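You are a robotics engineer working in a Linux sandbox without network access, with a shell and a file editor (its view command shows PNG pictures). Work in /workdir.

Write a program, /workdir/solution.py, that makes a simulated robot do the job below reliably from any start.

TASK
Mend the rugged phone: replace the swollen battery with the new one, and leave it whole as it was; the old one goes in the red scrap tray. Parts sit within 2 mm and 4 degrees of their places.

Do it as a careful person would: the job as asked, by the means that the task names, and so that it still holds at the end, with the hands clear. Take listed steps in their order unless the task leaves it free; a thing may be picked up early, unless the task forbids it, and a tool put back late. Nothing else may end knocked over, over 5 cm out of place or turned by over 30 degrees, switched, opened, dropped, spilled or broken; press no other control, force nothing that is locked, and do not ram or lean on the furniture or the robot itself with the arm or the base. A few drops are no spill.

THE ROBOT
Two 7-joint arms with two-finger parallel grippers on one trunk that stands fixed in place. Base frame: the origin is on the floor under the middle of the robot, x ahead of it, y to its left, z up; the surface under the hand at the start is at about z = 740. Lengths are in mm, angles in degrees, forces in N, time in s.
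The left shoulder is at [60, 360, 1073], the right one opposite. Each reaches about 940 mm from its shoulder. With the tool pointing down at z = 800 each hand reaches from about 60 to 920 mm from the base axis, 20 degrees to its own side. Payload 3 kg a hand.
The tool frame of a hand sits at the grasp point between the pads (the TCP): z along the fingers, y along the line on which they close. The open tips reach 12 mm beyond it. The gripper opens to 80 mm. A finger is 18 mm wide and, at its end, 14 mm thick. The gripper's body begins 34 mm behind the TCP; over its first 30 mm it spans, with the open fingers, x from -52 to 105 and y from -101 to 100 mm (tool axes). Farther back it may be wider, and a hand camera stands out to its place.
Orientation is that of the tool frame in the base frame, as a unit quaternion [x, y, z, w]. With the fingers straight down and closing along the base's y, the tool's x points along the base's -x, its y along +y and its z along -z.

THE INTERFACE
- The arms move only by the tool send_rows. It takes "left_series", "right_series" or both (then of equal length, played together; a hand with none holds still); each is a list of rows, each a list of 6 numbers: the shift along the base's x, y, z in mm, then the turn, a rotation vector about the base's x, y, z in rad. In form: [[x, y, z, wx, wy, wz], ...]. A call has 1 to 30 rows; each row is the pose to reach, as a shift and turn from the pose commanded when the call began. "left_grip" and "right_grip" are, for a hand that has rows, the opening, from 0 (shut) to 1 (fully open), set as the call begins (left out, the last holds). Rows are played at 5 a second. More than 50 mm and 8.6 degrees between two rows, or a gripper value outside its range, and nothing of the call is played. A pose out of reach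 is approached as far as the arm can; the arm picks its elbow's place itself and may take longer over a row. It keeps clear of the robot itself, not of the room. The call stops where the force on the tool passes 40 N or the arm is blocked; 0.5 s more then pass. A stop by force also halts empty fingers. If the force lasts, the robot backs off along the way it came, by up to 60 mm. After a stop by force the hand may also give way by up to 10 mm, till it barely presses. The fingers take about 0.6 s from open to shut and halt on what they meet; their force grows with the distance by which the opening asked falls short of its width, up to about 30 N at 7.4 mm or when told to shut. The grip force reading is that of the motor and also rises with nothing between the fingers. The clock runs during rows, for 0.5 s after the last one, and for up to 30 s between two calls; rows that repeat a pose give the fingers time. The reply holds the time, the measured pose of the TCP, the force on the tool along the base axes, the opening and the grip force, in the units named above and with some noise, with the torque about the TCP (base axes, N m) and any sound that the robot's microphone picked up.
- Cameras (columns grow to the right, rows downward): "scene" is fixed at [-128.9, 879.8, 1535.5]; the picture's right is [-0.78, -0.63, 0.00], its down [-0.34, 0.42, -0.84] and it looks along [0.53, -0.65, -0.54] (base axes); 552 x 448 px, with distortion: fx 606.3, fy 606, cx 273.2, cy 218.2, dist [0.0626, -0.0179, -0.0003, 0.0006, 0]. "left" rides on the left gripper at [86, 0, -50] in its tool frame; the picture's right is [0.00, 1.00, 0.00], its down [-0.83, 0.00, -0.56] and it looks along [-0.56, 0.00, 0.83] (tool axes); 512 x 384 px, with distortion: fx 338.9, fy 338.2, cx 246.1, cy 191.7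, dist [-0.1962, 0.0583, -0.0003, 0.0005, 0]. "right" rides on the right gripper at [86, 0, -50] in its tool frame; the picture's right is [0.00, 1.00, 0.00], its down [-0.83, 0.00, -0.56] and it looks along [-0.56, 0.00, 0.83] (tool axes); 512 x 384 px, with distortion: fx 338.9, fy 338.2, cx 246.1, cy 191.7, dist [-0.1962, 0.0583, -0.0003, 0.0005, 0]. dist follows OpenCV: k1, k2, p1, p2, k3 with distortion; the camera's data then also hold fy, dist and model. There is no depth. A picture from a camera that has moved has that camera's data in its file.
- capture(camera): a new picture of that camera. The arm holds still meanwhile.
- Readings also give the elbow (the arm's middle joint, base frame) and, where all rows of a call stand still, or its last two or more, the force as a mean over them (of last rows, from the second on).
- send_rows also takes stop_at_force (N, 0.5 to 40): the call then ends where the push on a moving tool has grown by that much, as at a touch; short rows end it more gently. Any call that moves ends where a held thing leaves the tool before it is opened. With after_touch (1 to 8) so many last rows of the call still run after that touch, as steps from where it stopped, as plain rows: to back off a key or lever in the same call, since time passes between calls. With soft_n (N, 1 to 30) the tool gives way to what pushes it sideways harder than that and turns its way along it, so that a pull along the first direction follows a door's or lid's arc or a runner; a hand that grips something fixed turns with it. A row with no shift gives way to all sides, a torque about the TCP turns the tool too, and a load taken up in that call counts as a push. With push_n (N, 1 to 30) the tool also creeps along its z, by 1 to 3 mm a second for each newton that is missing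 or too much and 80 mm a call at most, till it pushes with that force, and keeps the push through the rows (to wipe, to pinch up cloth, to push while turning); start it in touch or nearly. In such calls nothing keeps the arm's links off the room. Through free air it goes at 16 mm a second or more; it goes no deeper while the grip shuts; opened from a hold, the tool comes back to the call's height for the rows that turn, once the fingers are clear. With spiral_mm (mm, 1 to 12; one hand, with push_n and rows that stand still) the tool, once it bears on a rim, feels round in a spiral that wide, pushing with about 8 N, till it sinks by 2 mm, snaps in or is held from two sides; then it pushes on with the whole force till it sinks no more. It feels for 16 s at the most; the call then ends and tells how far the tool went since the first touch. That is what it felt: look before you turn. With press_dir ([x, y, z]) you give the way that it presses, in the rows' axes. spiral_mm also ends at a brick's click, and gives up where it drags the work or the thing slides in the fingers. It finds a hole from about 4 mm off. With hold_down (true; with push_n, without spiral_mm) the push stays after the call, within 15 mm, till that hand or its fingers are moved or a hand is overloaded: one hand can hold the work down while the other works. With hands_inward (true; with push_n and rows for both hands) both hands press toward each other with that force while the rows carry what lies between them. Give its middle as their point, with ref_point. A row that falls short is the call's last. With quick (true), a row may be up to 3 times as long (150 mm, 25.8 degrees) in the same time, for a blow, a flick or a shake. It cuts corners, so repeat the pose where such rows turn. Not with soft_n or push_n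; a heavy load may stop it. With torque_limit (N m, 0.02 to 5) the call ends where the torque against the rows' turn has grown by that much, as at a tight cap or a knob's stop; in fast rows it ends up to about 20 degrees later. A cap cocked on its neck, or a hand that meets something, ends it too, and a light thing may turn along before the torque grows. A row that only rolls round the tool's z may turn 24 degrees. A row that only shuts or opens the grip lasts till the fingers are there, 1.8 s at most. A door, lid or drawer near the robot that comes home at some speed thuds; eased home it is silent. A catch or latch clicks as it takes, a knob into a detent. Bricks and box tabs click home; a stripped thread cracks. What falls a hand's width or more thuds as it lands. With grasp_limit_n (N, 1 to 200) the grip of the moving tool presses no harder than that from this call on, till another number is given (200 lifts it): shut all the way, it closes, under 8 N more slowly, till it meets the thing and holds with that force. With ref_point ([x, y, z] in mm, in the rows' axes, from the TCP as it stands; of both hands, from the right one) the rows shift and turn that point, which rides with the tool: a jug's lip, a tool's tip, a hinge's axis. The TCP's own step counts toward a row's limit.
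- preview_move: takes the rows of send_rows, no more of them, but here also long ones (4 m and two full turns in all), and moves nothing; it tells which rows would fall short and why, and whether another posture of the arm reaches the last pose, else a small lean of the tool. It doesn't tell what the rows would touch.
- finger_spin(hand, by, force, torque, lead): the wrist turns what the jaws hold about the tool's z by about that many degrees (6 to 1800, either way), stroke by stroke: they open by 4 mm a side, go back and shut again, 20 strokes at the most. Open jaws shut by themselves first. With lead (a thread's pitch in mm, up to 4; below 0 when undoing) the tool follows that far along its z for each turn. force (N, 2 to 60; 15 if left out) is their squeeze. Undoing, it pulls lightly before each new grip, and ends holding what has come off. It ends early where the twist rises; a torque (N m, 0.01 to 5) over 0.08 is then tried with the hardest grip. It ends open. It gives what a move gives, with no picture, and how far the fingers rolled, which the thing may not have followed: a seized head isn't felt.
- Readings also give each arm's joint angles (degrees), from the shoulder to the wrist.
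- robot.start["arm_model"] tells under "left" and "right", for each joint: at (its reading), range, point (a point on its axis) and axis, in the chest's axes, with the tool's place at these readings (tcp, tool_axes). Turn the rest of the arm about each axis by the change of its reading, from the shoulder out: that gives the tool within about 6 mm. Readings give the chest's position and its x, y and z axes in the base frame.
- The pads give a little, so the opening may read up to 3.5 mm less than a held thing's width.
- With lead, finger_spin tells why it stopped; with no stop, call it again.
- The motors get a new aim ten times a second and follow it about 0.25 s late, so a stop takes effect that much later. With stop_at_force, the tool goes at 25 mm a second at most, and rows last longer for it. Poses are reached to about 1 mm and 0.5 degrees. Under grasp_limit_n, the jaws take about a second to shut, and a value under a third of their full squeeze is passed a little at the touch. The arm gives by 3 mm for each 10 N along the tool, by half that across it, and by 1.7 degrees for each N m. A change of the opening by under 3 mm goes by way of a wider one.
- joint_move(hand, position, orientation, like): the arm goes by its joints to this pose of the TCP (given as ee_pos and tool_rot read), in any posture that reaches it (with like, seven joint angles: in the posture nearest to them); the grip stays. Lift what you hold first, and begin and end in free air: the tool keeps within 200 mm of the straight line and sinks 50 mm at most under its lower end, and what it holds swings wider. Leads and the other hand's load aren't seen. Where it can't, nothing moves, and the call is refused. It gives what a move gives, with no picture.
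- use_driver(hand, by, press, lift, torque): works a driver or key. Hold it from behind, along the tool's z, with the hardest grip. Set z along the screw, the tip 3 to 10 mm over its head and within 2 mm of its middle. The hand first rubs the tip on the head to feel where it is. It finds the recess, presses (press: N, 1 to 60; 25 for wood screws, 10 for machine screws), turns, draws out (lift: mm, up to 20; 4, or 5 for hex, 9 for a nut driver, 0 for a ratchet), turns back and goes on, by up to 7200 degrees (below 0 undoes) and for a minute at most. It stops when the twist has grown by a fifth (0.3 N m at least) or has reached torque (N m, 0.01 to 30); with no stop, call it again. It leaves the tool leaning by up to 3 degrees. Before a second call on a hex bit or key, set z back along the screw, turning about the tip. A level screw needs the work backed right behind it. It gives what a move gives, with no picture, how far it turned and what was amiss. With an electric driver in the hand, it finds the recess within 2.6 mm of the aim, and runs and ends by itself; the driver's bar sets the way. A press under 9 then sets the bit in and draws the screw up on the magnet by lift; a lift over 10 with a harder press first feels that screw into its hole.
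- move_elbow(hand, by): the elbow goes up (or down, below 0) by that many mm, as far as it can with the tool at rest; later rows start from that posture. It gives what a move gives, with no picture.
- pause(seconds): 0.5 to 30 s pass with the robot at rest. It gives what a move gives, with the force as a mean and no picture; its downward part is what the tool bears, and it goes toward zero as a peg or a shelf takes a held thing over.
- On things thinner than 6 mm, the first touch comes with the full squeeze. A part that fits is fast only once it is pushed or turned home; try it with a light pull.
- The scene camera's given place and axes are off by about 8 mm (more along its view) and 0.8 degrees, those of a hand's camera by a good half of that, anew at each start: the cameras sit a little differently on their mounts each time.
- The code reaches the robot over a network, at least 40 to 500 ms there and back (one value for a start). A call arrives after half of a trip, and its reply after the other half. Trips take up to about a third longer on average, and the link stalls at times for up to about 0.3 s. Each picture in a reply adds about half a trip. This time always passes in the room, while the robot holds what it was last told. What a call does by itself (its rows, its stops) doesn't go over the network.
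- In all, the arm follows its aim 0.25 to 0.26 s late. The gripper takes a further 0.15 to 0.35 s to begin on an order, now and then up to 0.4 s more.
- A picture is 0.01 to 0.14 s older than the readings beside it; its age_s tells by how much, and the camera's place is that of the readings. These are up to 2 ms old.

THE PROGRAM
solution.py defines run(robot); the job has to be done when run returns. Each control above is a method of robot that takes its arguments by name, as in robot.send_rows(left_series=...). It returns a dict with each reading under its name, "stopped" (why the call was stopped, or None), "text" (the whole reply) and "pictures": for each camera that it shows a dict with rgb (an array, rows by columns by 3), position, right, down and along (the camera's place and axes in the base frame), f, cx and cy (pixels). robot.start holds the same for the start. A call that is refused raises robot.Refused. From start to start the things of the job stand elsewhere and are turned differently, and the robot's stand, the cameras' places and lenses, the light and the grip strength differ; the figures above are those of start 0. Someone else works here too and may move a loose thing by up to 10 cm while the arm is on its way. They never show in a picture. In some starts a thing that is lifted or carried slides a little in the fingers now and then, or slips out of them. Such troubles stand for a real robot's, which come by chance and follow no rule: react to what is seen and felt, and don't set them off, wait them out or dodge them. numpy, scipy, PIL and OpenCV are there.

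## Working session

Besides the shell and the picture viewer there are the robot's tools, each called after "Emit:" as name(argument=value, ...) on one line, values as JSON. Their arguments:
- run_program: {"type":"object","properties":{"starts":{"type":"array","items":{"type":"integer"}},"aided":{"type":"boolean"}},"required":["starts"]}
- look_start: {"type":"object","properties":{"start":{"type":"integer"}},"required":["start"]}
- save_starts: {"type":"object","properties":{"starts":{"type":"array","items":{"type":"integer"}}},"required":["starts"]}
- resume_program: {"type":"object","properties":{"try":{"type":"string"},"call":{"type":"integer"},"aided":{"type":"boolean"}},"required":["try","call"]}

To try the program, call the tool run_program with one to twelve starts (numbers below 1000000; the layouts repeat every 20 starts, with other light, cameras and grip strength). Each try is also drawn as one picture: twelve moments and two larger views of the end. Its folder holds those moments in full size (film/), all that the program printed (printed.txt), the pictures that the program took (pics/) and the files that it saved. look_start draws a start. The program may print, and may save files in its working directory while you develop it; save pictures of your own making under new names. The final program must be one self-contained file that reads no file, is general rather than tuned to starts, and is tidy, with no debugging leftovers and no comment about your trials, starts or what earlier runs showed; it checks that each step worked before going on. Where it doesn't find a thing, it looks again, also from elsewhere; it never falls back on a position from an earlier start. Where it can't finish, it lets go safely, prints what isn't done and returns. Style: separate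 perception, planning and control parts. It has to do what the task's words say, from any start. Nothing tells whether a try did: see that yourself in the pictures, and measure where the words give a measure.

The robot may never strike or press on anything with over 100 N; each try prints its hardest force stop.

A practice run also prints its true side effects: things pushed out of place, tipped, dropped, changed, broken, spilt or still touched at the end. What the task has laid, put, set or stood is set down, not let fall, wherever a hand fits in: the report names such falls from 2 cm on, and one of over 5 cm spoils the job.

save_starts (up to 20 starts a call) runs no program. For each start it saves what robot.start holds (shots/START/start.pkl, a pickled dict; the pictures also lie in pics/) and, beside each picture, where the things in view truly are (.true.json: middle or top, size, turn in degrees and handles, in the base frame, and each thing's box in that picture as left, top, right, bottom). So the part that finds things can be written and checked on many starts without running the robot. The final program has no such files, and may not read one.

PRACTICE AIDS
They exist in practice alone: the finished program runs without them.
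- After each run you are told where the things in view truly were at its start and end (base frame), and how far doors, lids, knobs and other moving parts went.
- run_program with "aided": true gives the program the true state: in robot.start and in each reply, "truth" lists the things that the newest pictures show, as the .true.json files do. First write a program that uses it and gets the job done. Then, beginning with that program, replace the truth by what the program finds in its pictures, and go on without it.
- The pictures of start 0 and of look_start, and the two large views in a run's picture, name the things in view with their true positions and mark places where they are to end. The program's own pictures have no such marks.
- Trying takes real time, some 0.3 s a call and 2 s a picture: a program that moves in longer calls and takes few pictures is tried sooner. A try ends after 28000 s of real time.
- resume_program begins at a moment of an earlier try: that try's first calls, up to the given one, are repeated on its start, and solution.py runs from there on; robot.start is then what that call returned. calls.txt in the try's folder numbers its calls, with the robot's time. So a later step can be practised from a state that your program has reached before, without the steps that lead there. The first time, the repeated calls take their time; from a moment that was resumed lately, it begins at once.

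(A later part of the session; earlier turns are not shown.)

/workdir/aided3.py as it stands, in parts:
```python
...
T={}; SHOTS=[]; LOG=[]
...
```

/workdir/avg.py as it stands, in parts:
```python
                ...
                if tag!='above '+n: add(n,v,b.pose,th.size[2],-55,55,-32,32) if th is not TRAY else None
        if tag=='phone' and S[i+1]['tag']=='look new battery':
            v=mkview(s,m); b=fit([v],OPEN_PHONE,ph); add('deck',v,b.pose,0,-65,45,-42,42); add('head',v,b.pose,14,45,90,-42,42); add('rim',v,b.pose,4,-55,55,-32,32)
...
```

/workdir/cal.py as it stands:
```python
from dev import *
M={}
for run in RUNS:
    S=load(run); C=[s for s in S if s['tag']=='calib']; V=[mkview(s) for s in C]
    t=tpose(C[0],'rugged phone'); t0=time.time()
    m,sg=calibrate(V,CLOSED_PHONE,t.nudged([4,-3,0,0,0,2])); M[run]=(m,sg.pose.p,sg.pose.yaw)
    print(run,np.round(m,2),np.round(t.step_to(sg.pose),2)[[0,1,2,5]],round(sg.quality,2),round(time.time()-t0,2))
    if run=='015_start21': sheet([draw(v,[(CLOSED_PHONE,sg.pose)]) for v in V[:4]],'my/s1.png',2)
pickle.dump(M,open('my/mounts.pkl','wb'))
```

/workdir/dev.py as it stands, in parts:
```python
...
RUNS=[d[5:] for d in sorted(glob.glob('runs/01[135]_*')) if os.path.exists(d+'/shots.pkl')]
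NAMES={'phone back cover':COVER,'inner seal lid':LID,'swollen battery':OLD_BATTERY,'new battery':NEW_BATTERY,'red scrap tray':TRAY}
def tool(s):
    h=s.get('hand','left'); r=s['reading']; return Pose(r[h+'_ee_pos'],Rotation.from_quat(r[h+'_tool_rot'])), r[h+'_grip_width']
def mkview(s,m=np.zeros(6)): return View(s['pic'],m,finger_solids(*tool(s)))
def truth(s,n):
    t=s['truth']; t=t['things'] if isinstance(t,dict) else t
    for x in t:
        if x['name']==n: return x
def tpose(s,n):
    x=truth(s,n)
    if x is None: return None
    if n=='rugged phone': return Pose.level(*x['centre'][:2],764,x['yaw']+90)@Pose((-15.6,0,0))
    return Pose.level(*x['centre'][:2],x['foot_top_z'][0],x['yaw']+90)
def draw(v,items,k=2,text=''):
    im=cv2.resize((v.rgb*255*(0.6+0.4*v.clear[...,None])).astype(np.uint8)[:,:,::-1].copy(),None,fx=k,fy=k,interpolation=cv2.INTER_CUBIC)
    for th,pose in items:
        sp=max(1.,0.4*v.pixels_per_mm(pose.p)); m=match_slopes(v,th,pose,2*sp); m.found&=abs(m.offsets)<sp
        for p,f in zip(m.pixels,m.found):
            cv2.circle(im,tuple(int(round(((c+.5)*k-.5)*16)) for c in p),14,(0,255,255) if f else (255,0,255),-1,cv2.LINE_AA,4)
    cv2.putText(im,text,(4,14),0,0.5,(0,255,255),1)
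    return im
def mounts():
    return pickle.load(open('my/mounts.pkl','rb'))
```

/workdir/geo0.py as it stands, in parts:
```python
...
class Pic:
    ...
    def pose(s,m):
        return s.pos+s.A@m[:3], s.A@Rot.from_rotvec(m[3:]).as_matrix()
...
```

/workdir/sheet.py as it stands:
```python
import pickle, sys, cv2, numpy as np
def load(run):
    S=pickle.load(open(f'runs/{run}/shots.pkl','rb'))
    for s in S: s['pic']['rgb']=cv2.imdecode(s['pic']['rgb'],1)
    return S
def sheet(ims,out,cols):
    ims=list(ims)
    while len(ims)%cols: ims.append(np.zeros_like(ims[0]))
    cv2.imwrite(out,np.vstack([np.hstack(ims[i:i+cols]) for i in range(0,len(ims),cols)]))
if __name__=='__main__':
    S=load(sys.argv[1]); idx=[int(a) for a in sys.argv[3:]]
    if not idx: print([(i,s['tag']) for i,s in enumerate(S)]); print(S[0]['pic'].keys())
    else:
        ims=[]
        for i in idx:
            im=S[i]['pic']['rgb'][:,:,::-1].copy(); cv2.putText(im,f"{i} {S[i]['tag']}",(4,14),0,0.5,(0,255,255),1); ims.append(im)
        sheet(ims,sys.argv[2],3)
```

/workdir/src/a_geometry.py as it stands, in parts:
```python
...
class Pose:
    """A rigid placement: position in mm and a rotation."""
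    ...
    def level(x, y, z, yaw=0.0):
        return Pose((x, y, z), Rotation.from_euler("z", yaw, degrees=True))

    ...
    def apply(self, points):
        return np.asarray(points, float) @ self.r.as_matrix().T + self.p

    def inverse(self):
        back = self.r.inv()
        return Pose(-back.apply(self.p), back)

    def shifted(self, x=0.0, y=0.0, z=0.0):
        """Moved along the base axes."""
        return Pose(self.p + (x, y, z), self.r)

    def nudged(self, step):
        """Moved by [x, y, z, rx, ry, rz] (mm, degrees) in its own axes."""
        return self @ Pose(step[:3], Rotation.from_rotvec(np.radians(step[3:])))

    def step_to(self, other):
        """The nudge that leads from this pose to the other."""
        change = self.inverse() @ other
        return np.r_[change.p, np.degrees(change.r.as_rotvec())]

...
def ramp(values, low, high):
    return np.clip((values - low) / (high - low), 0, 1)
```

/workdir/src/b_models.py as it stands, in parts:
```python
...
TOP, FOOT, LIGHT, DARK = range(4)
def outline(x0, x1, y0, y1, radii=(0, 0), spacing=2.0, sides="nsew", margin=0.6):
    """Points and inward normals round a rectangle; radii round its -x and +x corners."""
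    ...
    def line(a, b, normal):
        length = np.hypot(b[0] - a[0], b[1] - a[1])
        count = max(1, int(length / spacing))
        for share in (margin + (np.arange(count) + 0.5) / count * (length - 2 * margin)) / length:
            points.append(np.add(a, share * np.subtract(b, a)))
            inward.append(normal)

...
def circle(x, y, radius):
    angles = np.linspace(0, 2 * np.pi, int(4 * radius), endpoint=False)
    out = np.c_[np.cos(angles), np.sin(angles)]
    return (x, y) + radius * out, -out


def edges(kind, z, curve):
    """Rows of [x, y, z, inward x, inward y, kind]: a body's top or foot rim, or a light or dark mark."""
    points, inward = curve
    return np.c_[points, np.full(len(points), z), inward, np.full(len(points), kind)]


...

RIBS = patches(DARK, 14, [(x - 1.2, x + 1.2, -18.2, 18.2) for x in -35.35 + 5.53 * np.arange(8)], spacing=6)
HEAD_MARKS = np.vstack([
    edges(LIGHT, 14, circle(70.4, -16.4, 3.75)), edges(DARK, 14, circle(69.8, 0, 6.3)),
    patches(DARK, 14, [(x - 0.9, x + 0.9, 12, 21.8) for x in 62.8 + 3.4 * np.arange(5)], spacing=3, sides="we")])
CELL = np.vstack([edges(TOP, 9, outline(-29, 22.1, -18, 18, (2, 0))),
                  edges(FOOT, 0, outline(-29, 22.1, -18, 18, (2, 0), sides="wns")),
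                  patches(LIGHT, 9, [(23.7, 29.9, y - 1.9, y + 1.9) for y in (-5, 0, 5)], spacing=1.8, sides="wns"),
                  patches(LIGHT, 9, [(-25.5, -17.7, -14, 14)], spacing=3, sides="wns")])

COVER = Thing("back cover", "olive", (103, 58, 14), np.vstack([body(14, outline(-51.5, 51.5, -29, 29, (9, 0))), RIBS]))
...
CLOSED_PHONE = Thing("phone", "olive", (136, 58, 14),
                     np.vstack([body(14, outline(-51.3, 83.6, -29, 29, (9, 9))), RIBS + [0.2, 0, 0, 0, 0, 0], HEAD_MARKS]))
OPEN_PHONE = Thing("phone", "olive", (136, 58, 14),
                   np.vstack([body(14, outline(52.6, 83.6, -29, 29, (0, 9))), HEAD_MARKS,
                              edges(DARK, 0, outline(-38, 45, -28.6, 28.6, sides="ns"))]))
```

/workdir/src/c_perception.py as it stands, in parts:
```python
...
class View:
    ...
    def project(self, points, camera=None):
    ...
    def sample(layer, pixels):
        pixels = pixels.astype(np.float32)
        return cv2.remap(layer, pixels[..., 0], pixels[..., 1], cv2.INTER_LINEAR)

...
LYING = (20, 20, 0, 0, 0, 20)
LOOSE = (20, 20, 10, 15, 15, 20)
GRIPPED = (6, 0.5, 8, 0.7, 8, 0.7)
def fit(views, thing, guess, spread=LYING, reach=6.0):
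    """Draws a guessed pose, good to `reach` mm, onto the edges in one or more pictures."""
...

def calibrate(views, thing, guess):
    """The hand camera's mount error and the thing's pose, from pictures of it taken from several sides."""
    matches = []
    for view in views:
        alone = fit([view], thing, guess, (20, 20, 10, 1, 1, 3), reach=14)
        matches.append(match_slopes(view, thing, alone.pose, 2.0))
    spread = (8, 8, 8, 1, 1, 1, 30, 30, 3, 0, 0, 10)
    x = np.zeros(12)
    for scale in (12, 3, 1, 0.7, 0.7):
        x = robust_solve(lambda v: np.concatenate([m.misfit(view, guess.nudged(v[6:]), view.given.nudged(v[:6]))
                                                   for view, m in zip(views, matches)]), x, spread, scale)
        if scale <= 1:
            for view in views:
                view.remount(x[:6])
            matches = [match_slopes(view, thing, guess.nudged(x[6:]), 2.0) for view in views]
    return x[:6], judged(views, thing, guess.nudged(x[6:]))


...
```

```bash
cd /workdir; python - <<'E'
s=open('src/b_models.py').read()
s=s.replace("-35.35 + 5.53","-35.25 + 5.53").replace("circle(70.4, -16.4, 3.75)","circle(70.55, -16.4, 3.75)").replace("circle(69.8, 0, 6.3)","circle(69.8, 0, 5.95)")
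s=s.replace("(x - 0.9, x + 0.9, 12, 21.8) for x in 62.8","(x - 0.85, x + 0.85, 12, 21.8) for x in 62.75").replace("outline(-51.3, 83.6","outline(-51.4, 83.6").replace("RIBS + [0.2, 0, 0, 0, 0, 0]","RIBS").replace("outline(52.6,","outline(52.4,")
s=s.replace("outline(-51.4, 83.6","outline(-51.5, 83.6").replace("outline(-29, 22.1","outline(-29, 22.2").replace("(-25.5, -17.7, -14, 14)","(-25.6, -17.7, -13.9, 13.9)")
open('src/b_models.py','w').write(s)
s=open('src/c_perception.py').read()
s=s.replace("LOOSE = (20, 20, 10, 15, 15, 20)","LOOSE = (20, 20, 20, 15, 15, 20)")
s=s.replace('''def calibrate(''','''def best_fit(views, thing, guess, spread=LYING):
    """Like fit, from several starts: rims, side faces and ribs run alike and can be taken for one another."""
    best = fit(views, thing, guess, spread, reach=2.0)
    for shift, reach in ((0, 7), (-4, 2), (4, 2), (-7, 5), (7, 5)):
        if best.quality > 0.93:
            break
        other = fit(views, thing, guess.nudged([shift, 0, 0, 0, 0, 0]), spread, reach)
        if other.quality > best.quality + 0.02:
            best = other
    return best


def paint_map(view, paint, centre, radius, cell):
    """A colour as seen on the level plane through `centre`: its shares, what is in sight, and the cells' places."""
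    ticks = np.arange(-radius, radius + cell / 2, cell)
    grid = np.stack([*np.meshgrid(ticks, ticks), np.zeros((len(ticks),) * 2)], -1) + centre
    pixels = view.project(grid)
    return view.sample(view.paint(paint), pixels), view.sample(view.clear, pixels), grid


def likely_poses(view, thing, centre, radius, count=3, cell=2.5):
    """Level poses round `centre` where a patch of the thing's colour has its size and shape."""
    top = thing.edges[thing.edges[:, 5] == TOP]
    middle, half = (top[:, 0].max() + top[:, 0].min()) / 2, np.ptp(top[:, :2], axis=0) / 2
    rise = np.array([0, 0, thing.size[2] / 2])
    paint, clear, grid = paint_map(view, thing.paint, centre + rise, radius, cell)
    layer = (paint - 0.3) * clear
    span = np.ceil((np.hypot(*half) + 10) / cell)
    x, y = np.meshgrid(*[np.arange(-span, span + 1) * cell] * 2)
    yaws, scores = np.arange(-90, 90, 7.5), []
    for angle in np.radians(yaws):
        beyond = np.maximum(abs(x * np.cos(angle) + y * np.sin(angle)) - half[0],
                            abs(y * np.cos(angle) - x * np.sin(angle)) - half[1])
        inside, ring = ramp(beyond, 1, -1), ramp(beyond, 1, 3) * ramp(beyond, 9, 7)
        scores.append(cv2.filter2D(layer, -1, inside / inside.sum() - ring / ring.sum(),
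                                   borderType=cv2.BORDER_CONSTANT))
    score, turn = np.max(scores, 0), np.argmax(scores, 0)
    poses = []
    while len(poses) < 2 * count and score.max() > 0.22:
        at = np.unravel_index(np.argmax(score), score.shape)
        poses += [Pose.level(*(grid[at] - rise), yaws[turn[at]] + flip) @ Pose((-middle, 0, 0)) for flip in (0, 180)]
        score[np.linalg.norm(grid - grid[at], axis=2) < half.max()] = 0
    return poses[::2] if thing.symmetric else poses


def search(view, thing, centre, radius, spread=LYING, plausible=lambda pose: True):
    """The best sighting of a thing anywhere round `centre`, or None."""
    sightings = [best_fit([view], thing, pose, spread) for pose in likely_poses(view, thing, centre, radius)
                 if plausible(pose)]
    return max(sightings, key=lambda s: s.quality, default=None)


def calibrate(''')
open('src/c_perception.py','w').write(s)
E
python cal.py >/dev/null; cat > t1.py <<'E'
from dev import *
import collections
M=mounts(); dev=collections.defaultdict(list); bad=[]
np.set_printoptions(suppress=True,linewidth=170,precision=2)
for run in RUNS:
    if not run.startswith('015') or run.endswith('38'): continue
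    S=load(run); m,pp,py=M[run]; ph=Pose.level(*pp,py); dz=pp[2]-764
    for i,s in enumerate(S):
        tag=s['tag']
        for n,th in NAMES.items():
            if tag=='above '+n:
                seated=np.linalg.norm(tpose(s,n).p[:2]-ph.p[:2])<5
                t2=CLOSED_PHONE if seated and th is COVER else th
                V=[mkview(S[i-1],m),mkview(s,m)]; t=tpose(s,n).shifted(z=dz)
                pre=best_fit(V,t2,t); lo=best_fit(V,t2,pre.pose,LOOSE); dev['both '+n].append(np.r_[pre.pose.step_to(lo.pose),pre.quality])
                if pre.quality<0.75: bad.append((run,i,pre.quality))
            if tag=='held0 '+n:
                v=mkview(s,m); T,w=tool(s); g=T.inverse()@pre.pose
                # centred by the jaws
                g0=Pose((g.p[0],0,g.p[2]),Rotation.from_euler('y',180,degrees=True)); p0=T@g0
                a=best_fit([v],th,p0,GRIPPED); h0=T.inverse()@a.pose; dev[tag].append(np.r_[p0.step_to(a.pose),a.quality]); r0=T.inverse()@tpose(s,n)
                if a.quality<0.75: bad.append((run,i,a.quality))
            if tag[:4]=='held' and tag[4] in '123' and tag[6:]==n:
                v=mkview(s,m); T,w=tool(s); p0=T@h0; a=best_fit([v],th,p0,GRIPPED); st=p0.step_to(a.pose); tr=r0.step_to(T.inverse()@tpose(s,n))
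                if np.abs(tr[:3]).max()>1.6 or np.abs(st).max()>1: print(run,i,tag,st,round(a.quality,2),'true',tr[:3],truth(s,n)['tilt'])
                else: dev['held123 '+n].append(np.r_[st,a.quality])
                if a.quality<0.75: bad.append((run,i,round(a.quality,2)))
for k,d in sorted(dev.items()): d=np.array(d); print(f'{k:24}',np.median(d,0),'sd',d.std(0),'minq',d[:,-1].min().round(2))
print(bad)
E
time python t1.py
```

```text
015_start14 17 held1 inner seal lid [ 0.09 -0.09  1.36  0.09 -3.49 -0.02] 0.93 true [ 0.1 -0.3  0.1] 0
015_start14 18 held2 inner seal lid [-0.26  0.08  1.62 -0.02 -3.62 -0.05] 1.0 true [-0.2 -0.3 -0.1] 0
015_start14 25 held1 swollen battery [-4.32  0.15  1.33  0.1  -2.5   0.04] 0.74 true [-0.62  0.31  0.1 ] 0
015_start14 26 held2 swollen battery [-4.52 -0.19  1.89  0.07 -1.19 -0.44] 0.71 true [-0.33  0.61  0.  ] 0
015_start14 32 held1 new battery [ 2.01 -0.05 -1.55  0.03 -0.51  0.02] 0.81 true [ 0.4  0.1 -0.6] 0
015_start14 33 held2 new battery [ 2.46  0.18 -1.56  0.01 -0.42  0.23] 0.75 true [0.27 0.3  0.1 ] 0
015_start14 41 held1 inner seal lid [ 0.86 -0.03  1.24  0.09 -3.15 -0.07] 1.0 true [0.7 0.1 0.4] 0
015_start14 42 held2 inner seal lid [-0.24 -0.18  0.97  0.15 -2.42  0.02] 1.0 true [ 0.3 -0.4 -0.3] 0
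015_start14 43 held3 inner seal lid [ 0.23  0.16 -2.13 -0.02  2.09 -0.13] 0.96 true [ 0.9 -0.4 -0. ] 0
015_start21 17 held1 inner seal lid [ 0.01  0.04  1.06  0.04 -3.39 -0.11] 0.92 true [-0.1  0.1 -0.2] 0
015_start21 18 held2 inner seal lid [-1.72 -0.34  1.03  0.23 -3.39  0.03] 0.9 true [-0.4  0.2 -2.2] 0
015_start21 25 held1 swollen battery [-1.46 -0.05 -0.69  0.03 -3.35 -0.23] 0.79 true [ 0.5  -0.21 -0.4 ] 0
015_start21 26 held2 swollen battery [-3.33  0.01  0.36  0.06 -2.14  0.05] 0.85 true [-0.14 -0.31 -0.6 ] 0
015_start21 32 held1 new battery [ 0.91  0.1  -1.25 -0.14 -0.89  0.04] 0.86 true [ 0.3 -0.2  0.2] 0
015_start21 41 held1 inner seal lid [ 0.73  0.05  1.63  0.09 -4.3  -0.19] 0.87 true [-0.8  -0.09  1.  ] 0
015_start21 42 held2 inner seal lid [ 0.53  0.02  0.6   0.09 -2.93 -0.15] 0.78 true [-0.31 -0.39  0.3 ] 0
015_start21 43 held3 inner seal lid [ 1.52 -0.   -0.03  0.13 -2.81 -0.16] 0.91 true [-0.01 -0.4   0.6 ] 0
015_start23 17 held1 inner seal lid [ 0.48  0.04  1.73 -0.05 -3.67  0.01] 0.85 true [-0.15 -0.46  0.21] 1
015_start23 25 held1 swollen battery [-1.63 -0.24 -0.5  -0.11 -3.6   0.08] 0.72 true [-0.5 -0.2  0.4] 0
015_start23 26 held2 swollen battery [-1.43 -0.54 -0.58 -0.06 -3.75 -0.01] 0.83 true [-0.5  -0.47 -0.1 ] 0
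015_start23 32 held1 new battery [ 1.38  0.1  -0.97 -0.09 -0.62 -0.02] 0.84 true [ 0.4 -0.8 -0.2] 0
015_start23 33 held2 new battery [ 1.62  0.03 -1.04 -0.09 -0.65 -0.03] 0.81 true [ 0.4 -0.5 -0.5] 0
015_start23 34 held3 new battery [ 1.1  -0.08 -0.67 -0.09 -0.37 -0.12] 0.84 true [ 0.  -0.9 -0.4] 0
015_start23 41 held1 inner seal lid [ 1.74  0.    0.02  0.02 -3.76 -0.06] 0.91 true [-0.07 -0.2  -0.2 ] 0
015_start23 42 held2 inner seal lid [ 0.74 -0.   -1.91 -0.17  0.88  0.11] 0.75 true [ 0.3 -0.2 -0.1] 0
015_start23 43 held3 inner seal lid [ 0.19 -0.03 -1.68 -0.08  1.93  0.12] 0.78 true [ 0.3  0.1 -0.9] 0
015_start26 17 held1 inner seal lid [-0.    0.02 -1.91 -0.05  1.67  0.02] 0.9 true [-0.1  0.3 -0.3] 0
015_start26 18 held2 inner seal lid [ 0.41  0.03 -1.83 -0.01  1.62 -0.02] 0.82 true [0.7 0.2 0.4] 0
015_start26 25 held1 swollen battery [-3.03  0.21  0.5   0.05 -2.78  0.1 ] 0.79 true [-0.1  0.1 -0.1] 0
015_start26 26 held2 swollen battery [-2.87  0.65  0.81  0.02 -2.95  0.24] 0.81 true [-0.41  0.25 -0.1 ] 0
015_start26 42 held2 inner seal lid [ 0.58 -0.04  1.99  0.05 -5.03 -0.02] 0.92 true [-0.7 -0.1 -0.3] 0
015_start26 43 held3 inner seal lid [ 0.43 -0.03  1.29  0.07 -4.13 -0.07] 0.9 true [ 0.   0.2 -0.2] 0
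015_start27 18 held2 inner seal lid [-0.04 -0.1   0.76  0.03 -2.42  0.05] 0.83 true [ 0.2 -0.7 -0.2] 0
015_start27 25 held1 swollen battery [-3.38  0.03  0.7   0.13 -2.84 -0.14] 0.71 true [ 0.  -0.2  0.1] 0
015_start27 26 held2 swollen battery [-4.49 -0.33  1.36  0.17 -2.11 -0.3 ] 0.86 true [-0.5 -0.4 -0.3] 0
015_start27 33 held2 new battery [ 1.58 -0.15 -1.22  0.13 -0.81  0.12] 0.84 true [0.1 0.2 0.6] 0
015_start27 41 held1 inner seal lid [ 0.14 -0.02  1.4  -0.05 -3.76  0.05] 0.91 true [-0.09  0.4  -0.1 ] 0
015_start27 42 held2 inner seal lid [ 0.27 -0.04  1.33 -0.12 -3.71  0.18] 0.96 true [-0.19  0.09  0.5 ] 0
015_start27 43 held3 inner seal lid [ 0.06 -0.19  1.07  0.03 -3.17  0.13] 0.96 true [ 0.51  0.49 -0.2 ] 0
015_start3 17 held1 inner seal lid [-1.18 -0.02 -1.22 -0.01  0.73  0.1 ] 0.94 true [-0.1 -0.2 -1.5] 0
015_start3 18 held2 inner seal lid [-0.04  0.01 -2.23 -0.13  0.56  0.08] 0.89 true [-0.1  0.4 -1.9] 0
015_start3 25 held1 swollen battery [-4.06 -0.12  0.55 -0.01 -2.68  0.04] 0.68 true [-0.2  0.4  0.1] 0
015_start3 26 held2 swollen battery [-3.41 -0.14  0.48  0.08 -2.54 -0.07] 0.78 true [ 0.4  0.1 -0.1] 0
015_start3 32 held1 new battery [ 1.37  0.1  -0.86 -0.02 -0.3   0.11] 0.77 true [ 0.4 -0.5  0. ] 1
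015_start3 33 held2 new battery [ 1.67 -0.12 -1.11  0.06 -0.71  0.01] 0.81 true [-0.3 -0.2  0. ] 1
015_start3 41 held1 inner seal lid [-0.84  0.26 -2.83  0.03  0.56 -0.22] 0.9 true [-0.  -0.2 -3.2] 0
015_start3 42 held1 inner seal lid [-1.83  0.04 -1.87  0.12  0.75 -0.05] 0.93 true [-0.2  0.1 -2.7] 0
015_start3 43 held2 inner seal lid [-2.32 -0.15 -1.61  0.18  0.56 -0.01] 0.95 true [ 0.4  0.5 -3.2] 0
015_start3 44 held3 inner seal lid [-2.05 -0.1  -1.42  0.17  0.68 -0.13] 0.97 true [ 0.3  0.1 -3.2] 0
015_start30 18 held2 inner seal lid [ 0.68  0.02 -1.13  0.27 -0.45 -0.35] 0.82 true [ 0.1 -0.4  0.4] 0
015_start30 25 held1 swollen battery [-4.8   0.1   0.52  0.12 -4.36 -0.02] 0.7 true [ 0.   0.1 -0.5] 0
015_start30 26 held2 swollen battery [-3.96  0.07  0.27  0.14 -4.59 -0.09] 0.81 true [ 0.1  -0.41  0.2 ] 0
015_start30 32 held1 new battery [ 3.08  0.06 -1.89  0.04 -0.75 -0.25] 0.77 true [-0.6 -0.  -0.2] 0
015_start30 33 held2 new battery [ 3.24  0.26 -2.33 -0.01 -1.52  0.03] 0.78 true [-0.2 -0.1 -0.5] 0
015_start30 34 held3 new battery [ 1.67  0.1  -1.1   0.06 -0.69 -0.22] 0.7 true [0.2 0.4 0.2] 0
015_start30 41 held1 inner seal lid [ 0.39 -0.01  0.12  0.01 -1.67 -0.03] 0.86 true [-0.6 -0.  -0.4] 0
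015_start30 42 held2 inner seal lid [ 1.69  0.05 -1.43 -0.03 -0.82 -0.04] 0.51 true [-0.6  0.4 -0.1] 0
015_start30 50 held1 phone back cover [ 2.86  0.41 -1.16 -0.19 -1.74 -0.48] 0.88 true [0.7 0.  0.1] 0
015_start30 51 held2 phone back cover [ 2.38  0.44 -1.1  -0.18 -1.57 -0.33] 0.88 true [ 0.3 -0.7  0.3] 0
015_start30 52 held3 phone back cover [ 2.41  0.39 -0.79 -0.17 -1.55 -0.36] 0.88 true [-0.14 -0.13 -0.39] 1
015_start35 17 held1 inner seal lid [-1.33  0.19  0.33 -0.11  0.52  0.01] 0.91 true [-0.  -0.3  0. ] 0
015_start35 25 held1 swollen battery [-4.66  0.11  2.13 -0.08  1.41  0.12] 0.68 true [-0.2  0.3  0.5] 0
015_start35 26 held2 swollen battery [ 3.02  0.14 -0.58 -0.05  2.59  0.13] 0.67 true [0.1 0.  0.5] 0
015_start35 33 held2 new battery [-0.3   0.09 -1.35 -0.02 11.25  0.1 ] 0.65 true [-0.1 -0.1 -5.6] 1
015_start35 34 held3 new battery [-0.16  0.04 -1.45 -0.   11.2   0.04] 0.65 true [-0.   0.6 -5.2] 0
015_start35 51 held2 phone back cover [ 0.   -0.13 -3.85 -0.01 -0.08  0.01] 0.93 true [ 0.5 -0.1 -4.5] 0
015_start35 52 held3 phone back cover [ 0.13 -0.06 -3.81 -0.02 -0.09 -0.04] 0.93 true [-0.1 -0.2 -3.8] 0
015_start36 17 held1 inner seal lid [-0.32  0.04 -1.21  0.01  1.5  -0.13] 0.62 true [0.03 0.47 0.4 ] 0
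015_start36 25 held1 swollen battery [-3.46  0.41  0.99 -0.05 -2.62  0.37] 0.76 true [-0.8   0.27 -0.3 ] 1
015_start36 26 held2 swollen battery [-3.92  0.25  1.31 -0.05 -2.29  0.26] 0.83 true [-0.7   0.27  0.  ] 1
015_start36 47 held2 inner seal lid [-1.52 -0.02 -1.37 -0.02  3.01  0.14] 0.9 true [-0.1 -0.2 -0.4] 0
015_start36 48 held3 inner seal lid [-1.43  0.01 -0.88 -0.05  2.43  0.05] 0.88 true [ 0.1  0.4 -0.7] 0
015_start4 18 held2 inner seal lid [ 1.03 -0.01 -0.45 -0.06 -0.46  0.07] 0.92 true [-0.07  0.2  -0.  ] 0
015_start4 25 held1 swollen battery [ 2.81 -0.    2.07  0.04 -3.7  -0.04] 0.44 true [ 0.03 -0.73 -0.4 ] 0
015_start4 26 held2 swollen battery [-1.33 -0.07 -0.53 -0.08 -3.47  0.16] 0.58 true [ 0.3  -0.53  0.4 ] 0
015_start4 32 held1 new battery [ 0.24  0.08  1.08 -0.18 -2.58  0.15] 0.84 true [-0.27  0.3  -0.1 ] 0
015_start4 33 held2 new battery [-0.19 -0.01  0.54 -0.05 -1.42  0.09] 0.92 true [-0.5 -0.2  0.3] 0
015_start4 34 held3 new battery [-0.67 -0.01 -0.22 -0.06  1.64  0.08] 0.9 true [ 0.4  0.  -0.1] 0
015_start4 41 held1 inner seal lid [-0.48  0.03  1.19 -0.06 -2.22  0.02] 0.89 true [ 0.3 -0.  -0.2] 0
015_start9 17 held1 inner seal lid [-1.07  0.23  0.48  0.06  0.72 -0.26] 0.82 true [ 0.6 -0.4 -0.5] 0
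015_start9 18 held2 inner seal lid [ 1.65 -0.   -2.08  0.06 -1.15 -0.13] 0.76 true [ 0.4 -0.9 -0. ] 0
015_start9 25 held1 swollen battery [-1.74 -0.09  0.07  0.03 -3.38 -0.02] 0.78 true [-0.4 -0.3  0.3] 0
015_start9 26 held2 swollen battery [ 0.35 -0.55 -1.32  0.09 -3.97 -0.37] 0.77 true [ 0.1  -0.19 -0.1 ] 0
015_start9 32 held1 new battery [ 1.05  0.05 -0.94  0.06 -0.33  0.07] 0.79 true [-0.4  0.4 -0.1] 0
015_start9 42 held2 inner seal lid [ 1.85 -0.   -1.84  0.06 -2.23 -0.07] 0.71 true [-0.3  0.2  1. ] 0
015_start9 43 held3 inner seal lid [ 0.12  0.   -0.87  0.17 -1.42 -0.1 ] 0.82 true [-0.7  0.4  0.1] 0
both inner seal lid      [-0.09 -0.01  0.28 -0.03 -0.23  0.    0.89] sd [0.2  0.06 0.23 0.3  0.23 0.09 0.08] minq 0.69
both new battery         [-0.1   0.01  0.18 -0.   -0.41 -0.01  0.93] sd [0.22 0.07 0.28 0.38 0.25 0.07 0.02] minq 0.89
both phone back cover    [-0.18  0.    0.23  0.01 -0.01  0.02  0.9 ] sd [0.2  0.04 0.25 0.13 0.16 0.03 0.05] minq 0.77
both swollen battery     [-0.57 -0.04  0.79 -0.08 -0.13  0.01  0.78] sd [0.26 0.05 0.29 0.18 0.15 0.04 0.06] minq 0.66
held0 inner seal lid     [ 1.36  0.01  0.04 -0.05 -1.72  0.08  0.87] sd [0.82 0.08 1.18 0.14 1.37 0.17 0.15] minq 0.31
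held0 new battery        [ 0.54  0.29 -0.21 -0.02 -0.97  0.1   0.89] sd [1.05 0.34 1.35 0.11 1.11 0.23 0.06] minq 0.78
held0 phone back cover   [-0.24  0.09  0.6   0.01 -0.44  0.1   0.91] sd [0.56 0.42 0.28 0.21 0.34 0.38 0.06] minq 0.69
held0 swollen battery    [ 3.72  0.07 -0.6   0.01  1.97  0.14  0.8 ] sd [1.38 0.29 1.45 0.14 2.15 0.2  0.07] minq 0.62
held123 inner seal lid   [ 0.2   0.   -0.31 -0.05  0.13  0.06  0.87] sd [0.54 0.04 0.44 0.1  0.56 0.09 0.08] minq 0.59
held123 new battery      [ 0.03  0.06 -0.11 -0.01  0.18 -0.02  0.83] sd [0.51 0.13 0.36 0.07 0.42 0.09 0.06] minq 0.72
held123 phone back cover [ 0.07  0.03  0.01  0.   -0.04  0.02  0.93] sd [0.32 0.14 0.26 0.07 0.17 0.12 0.03] minq 0.83
[('015_start14', 25, np.float64(0.74)), ('015_start14', 26, np.float64(0.71)), ('015_start14', 33, np.float64(0.75)), ('015_start23', 23, np.float64(0.7222222222222222)), ('015_start23', 25, np.float64(0.72)), ('015_start27', 25, np.float64(0.71)), ('015_start3', 16, np.float64(0.6338028169014085)), ('015_start3', 25, np.float64(0.68)), ('015_start30', 17, np.float64(0.75)), ('015_start30', 24, np.float64(0.7261904761904762)), ('015_start30', 25, np.float64(0.7)), ('015_start30', 34, np.float64(0.7)), ('015_start30', 39, np.float64(0.6967213114754098)), ('015_start30', 40, np.float64(0.3142857142857143)), ('015_start30', 42, np.float64(0.51)), ('015_start30', 43, np.float64(0.59)), ('015_start30', 49, np.float64(0.6939890710382514)), ('015_start35', 25, np.float64(0.68)), ('015_start35', 26, np.float64(0.67)), ('015_start35', 33, np.float64(0.65)), ('015_start35', 34, np.float64(0.65)), ('015_start35', 39, np.float64(0.6926229508196722)), ('015_start35', 40, np.float64(0.6714285714285714)), ('015_start36', 17, np.float64(0.62)), ('015_start36', 24, np.float64(0.7471264367816092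)), ('015_start36', 45, np.float64(0.6304347826086957)), ('015_start4', 23, np.float64(0.662962962962963)), ('015_start4', 24, np.float64(0.6197183098591549)), ('015_start4', 25, np.float64(0.44)), ('015_start4', 26, np.float64(0.58)), ('015_start9', 33, np.float64(0.74)), ('015_start9', 34, np.float64(0.72)), ('015_start9', 40, np.float64(0.726027397260274)), ('015_start9', 42, np.float64(0.71))]
real	1m17.253s
user	1m17.347s
sys	0m0.340s
```

```bash
cd /workdir; cat > t2.py <<'E'
from dev import *
M=mounts(); ims=[]
for run,i0,i in (('015_start21',40,41),('015_start30',40,42),('015_start30',31,33),('015_start27',24,26)):
    S=load(run); m,pp,py=M[run]; dz=pp[2]-764; s=S[i0]; n=s['tag'][6:]; th=NAMES[n]
    pre=best_fit([mkview(S[i0-2],m),mkview(S[i0-1],m)],th,tpose(S[i0-1],n).shifted(z=dz))
    g=tool(s)[0].inverse()@pre.pose; g0=Pose((g.p[0],0,g.p[2]),Rotation.from_euler('y',180,degrees=True))
    v=mkview(S[i],m); ims.append(draw(v,[(th,tool(S[i])[0]@g0)],3,run)[500:,330:1230])
sheet(ims,'my/s1.png',2)
E
python t2.py
```

```text
(no output)
```

View /workdir/my/s1.png

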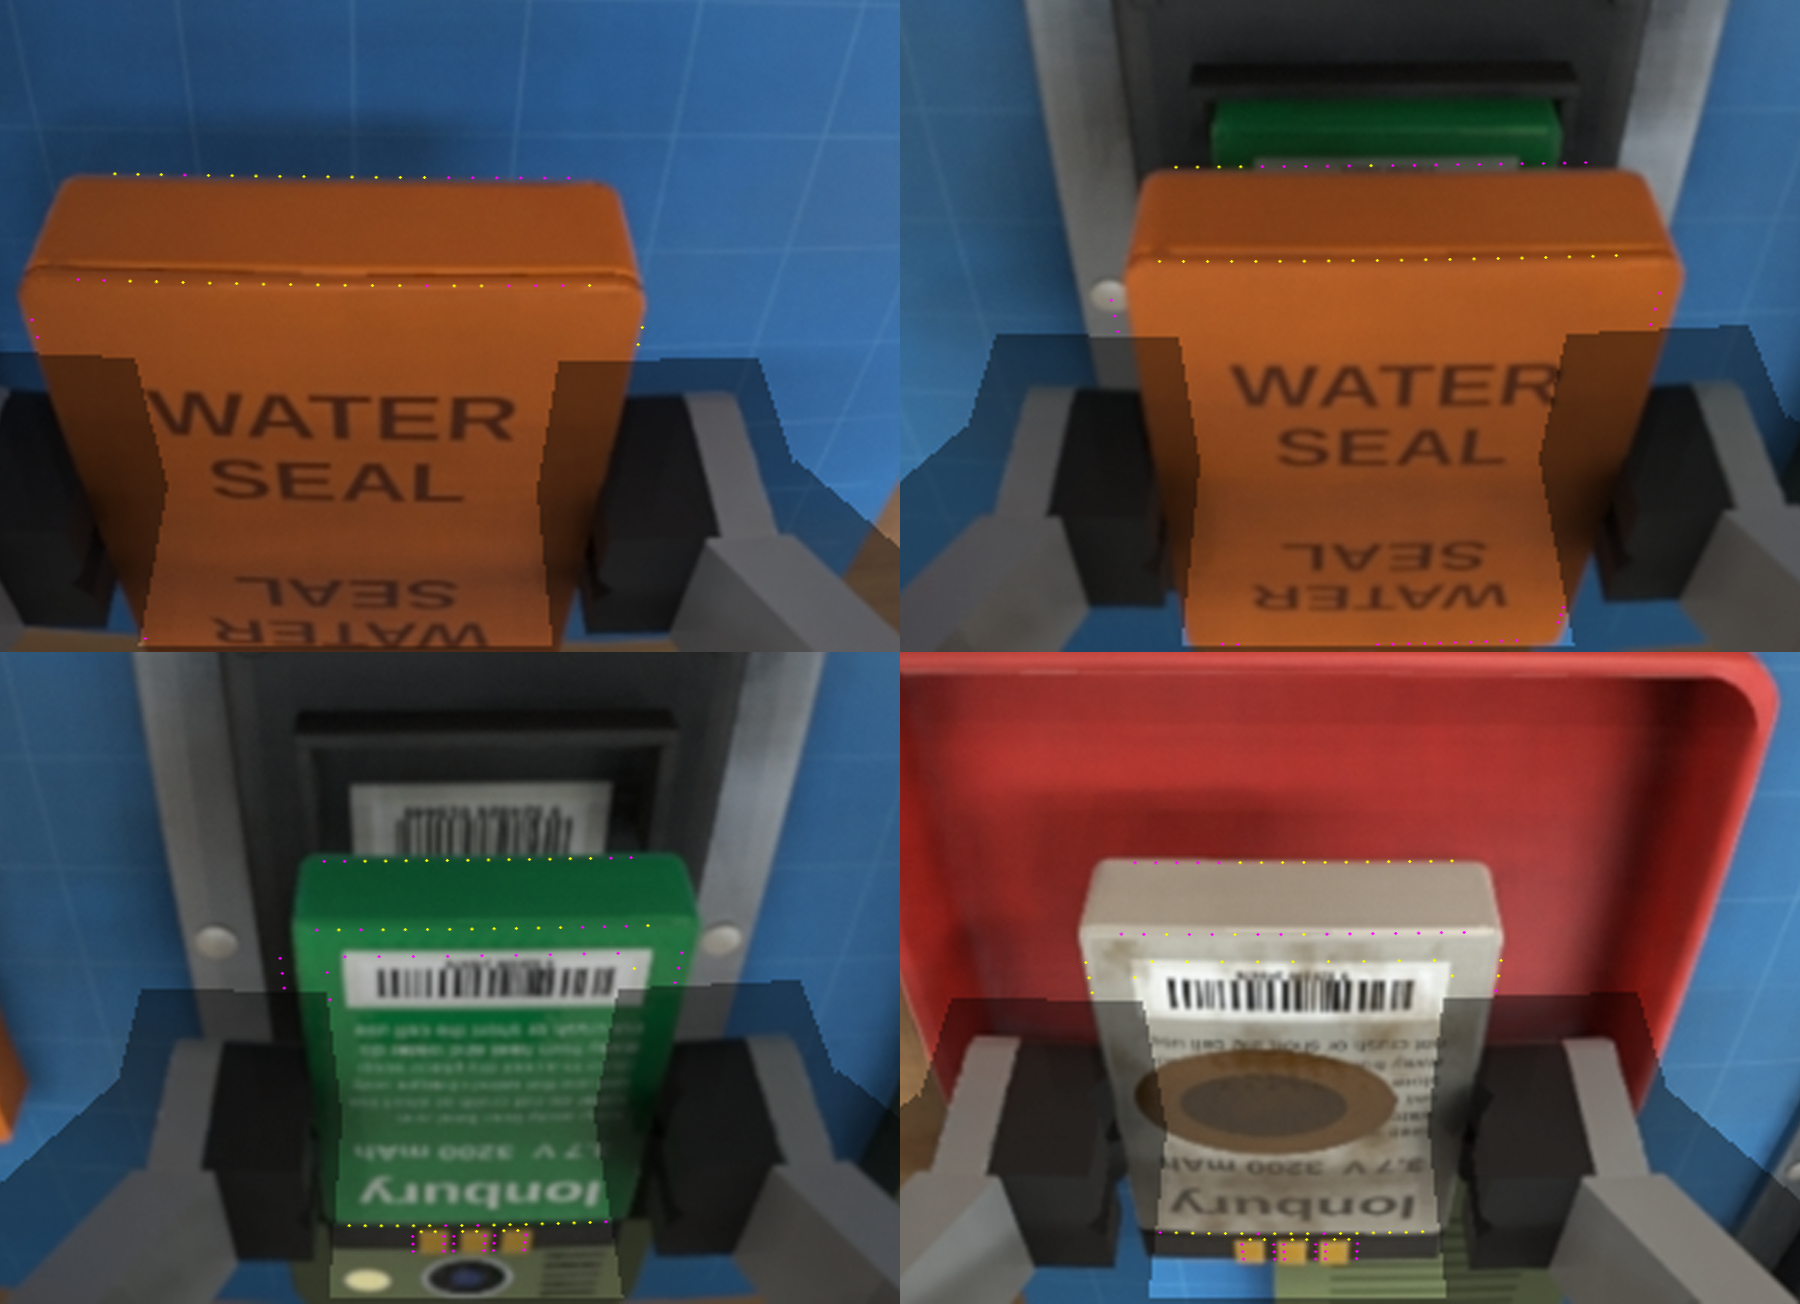

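```bash
cd /workdir; cat > avg2.py <<'E'
from dev import *
M=mounts(); acc=0; n=0; rim=0; k=0
def ortho(v,pose,z,x0,x1,y0,y1,res):
    X,Y=np.meshgrid(np.arange(x0,x1,res),np.arange(y1,y0,-res))
    return v.sample(v.rgb,v.project(pose.apply(np.stack([X,Y,np.full_like(X,z)],-1))))
for run in RUNS:
    if not run.startswith('015') or run.endswith('38'): continue
    S=load(run); m,pp,py=M[run]; dz=pp[2]-764; ph=Pose.level(*pp,py)
    for i,s in enumerate(S):
        if s['tag']=='above inner seal lid':
            v=mkview(s,m); b=best_fit([mkview(S[i-1],m),v],LID,tpose(s,'inner seal lid').shifted(z=dz))
            if b.quality>.8: acc=acc+ortho(v,b.pose,12,-36,36,-25,25,.05); n+=1
        if s['tag']=='phone' and S[i+1]['tag']=='look new battery':
            v=mkview(s,m); b=fit([v],OPEN_PHONE,ph); rim=rim+ortho(v,b.pose,4,-36,36,-25,25,.05); k+=1
def ticks(im,g=1.0):
    im=(np.clip(im,0,1)**g*255).astype(np.uint8)[:,:,::-1].copy()
    for x in range(-36,36,2):
        u=int((x+36)*20); cv2.line(im,(u,0),(u,10),(0,255,255)); cv2.putText(im,str(x),(u-8,22),0,0.35,(0,255,255))
        w=int((25-x)*20); cv2.line(im,(0,w),(10,w),(0,255,255)); cv2.putText(im,str(x),(12,w+4),0,0.35,(0,255,255))
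    return im
a=acc/n; cv2.imwrite('my/s1.png',ticks(a)[:,:760])
g=a.sum(2); r=(rim/k).sum(2)
def ed(p,x0,d,th):
    s=np.gradient(cv2.GaussianBlur(p[None],(0,0),2)[0]); i=[j for j in range(1,len(s)-1) if abs(s[j])>th and abs(s[j])>=abs(s[j-1]) and abs(s[j])>abs(s[j+1])]
    return ' '.join(f'{x0+d*j:.2f}{"v" if s[j]<0 else "^"}' for j in i)
for x in (-18.0,-20,-9,-11.5,9,11.5,18,20): print('x',x,ed(g[:,int((x+36)*20)],25,-.05,.012))
for y in (-8,-4,-2,2,4,6,9): print('y',y,ed(g[int((25-y)*20)],-36,.05,.008))
print('rim y=17',ed(r[int((25-17.3)*20)],-36,.05,.002)); print('rim x=-24',ed(r[:,int(12*20)],25,-.05,.002)); print('rim x=22',ed(r[:,int(58*20)],25,-.05,.002))
E
python avg2.py
```

```text
x -18.0 24.10v 22.95^ 13.55v 12.35^ 10.50v 9.40^ 4.85v 3.75^ 1.05v 0.00^ -2.25v -3.20^ -5.60v -6.55^ -8.15v -8.95^ -9.55v -10.30^ -11.65v -12.45^ -13.00v -13.80^ -22.95v -24.00^
x -20 24.70v 24.05v 23.00^ 14.30v 13.15^ 10.50v 9.40^ 4.85v 3.70^ 1.05v 0.00^ -3.00v -3.90^ -4.85v -5.80^ -7.65v -8.65^ -9.85v -10.65^ -11.30v -12.05^ -13.25v -14.35^ -22.95v -23.95^
x -9 24.10v 23.00^ 7.75v 6.60^ 5.05v 4.15^ 1.90v 0.95^ -3.95v -5.10^ -6.15v -7.25^ -23.00v -24.10^
x -11.5 24.20v 23.05^ 7.75v 6.65^ 4.15v 3.30^ 2.70v 1.85^ -3.95v -5.05^ -6.35v -7.50^ -9.60v -10.70^ -23.00v -24.00^
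x 9 24.35v 23.05^ 11.05v 9.90^ 7.30v 6.20^ 5.10v 4.05^ -0.75v -1.70^ -4.15v -5.10^ -6.50v -7.60^ -23.05v -23.95^ -24.35^
x 11.5 24.35v 23.00^ 10.75v 9.65^ 5.10v 4.05^ -1.65v -2.60^ -3.35v -4.20^ -6.55v -7.65^ -23.00v -24.00^ -24.35^
x 18 23.05^ 13.85v 11.80^ 10.35v 8.35^ 6.75v 5.75^ 3.25v 2.25^ 0.05v -1.00^ -3.70v -4.75^ -9.35v -10.40^ -12.45v -13.65^ -23.00v -24.10^
x 20 23.05^ 14.40v 13.35^ 12.25v 11.45^ 10.70v 9.85^ 8.80v 7.75^ 6.05v 5.05^ 3.95v 2.95^ 0.05v -1.00^ -3.70v -4.75^ -7.85^ -9.35v -10.45^ -12.95v -14.05^ -23.00v -24.10^
y -8 -35.75^ -35.15v -34.30^ -22.00v -18.75^ -13.05v -12.10^ -10.50v -9.45^ -7.95v -6.95^ 7.30v 8.40^ 16.50v 17.65^ 19.10v 21.45v 22.50^ 34.00v
y -4 -35.75^ -35.15v -34.30^ -22.05v -20.30^ -18.70v -17.85^ -12.80v -11.85^ -10.50v -9.55^ -8.10v -7.10^ 8.85v 12.00^ 12.30^ 16.55v 22.35^ 34.10v
y -2 -35.75^ -35.15v -34.30^ -22.15v -21.15^ -17.40v -16.30^ -12.90v -12.00^ -10.50v -9.55^ -8.00v -7.05^ 8.85v 12.70^ 21.40v 22.60^ 34.00v
y 2 -35.75^ -35.15v -34.35^ -22.10v -21.20^ -11.95v -8.60^ 7.30v 8.40^ 9.85v 10.95^ 12.20v 13.30^ 16.45v 17.75^ 21.30v 22.60^ 33.85v 34.45v
y 4 -35.80^ -35.15v -34.35^ -22.05v -16.35^ -12.00v -8.60^ 7.35v 8.50^ 9.85v 10.95^ 12.15v 13.30^ 18.10v 19.00^ 20.40v 20.55v 22.35^ 33.90v 34.40v
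y 6 -35.80^ -35.15v -34.35^ -22.10v -21.25^ -19.70v -18.80^ -17.15v -16.30^ 17.00v 20.10^ 33.90v
y 9 -35.80^ -35.20v -34.35^ -8.00v -7.05^ 7.25v 8.30^ 9.95v 11.10^ 12.25v 13.40^ 16.75v 18.60^ 19.30^ 34.00v
rim y=17 -35.00v -34.70v -33.05v -31.35^ -29.50v -17.20^ -16.25^ -15.30^ -14.35^ 9.80v 10.15v 11.35v 26.65v 30.35^ 32.10v
rim x=-24 24.35v 20.60^ 19.00v 17.95^ 14.50^ -14.60v -18.90^ -20.50v -24.30^
rim x=22 24.50v 20.65^ 19.00v 17.85^ 17.50^ 14.60^ 12.60v 11.80^ 11.20v 10.65^ 10.20v 9.60^ 8.65v 7.55^ 7.00v 6.35^ 5.60v 5.10^ 4.60v 3.50^ 2.65v 1.35v 0.50^ -0.15v -1.90v -2.55^ -3.40^ -5.95v -6.65^ -7.20v -8.05^ -9.10v -10.05^ -10.80v -12.30^ -14.80v -16.25^ -18.70^ -20.60v -24.60^
```

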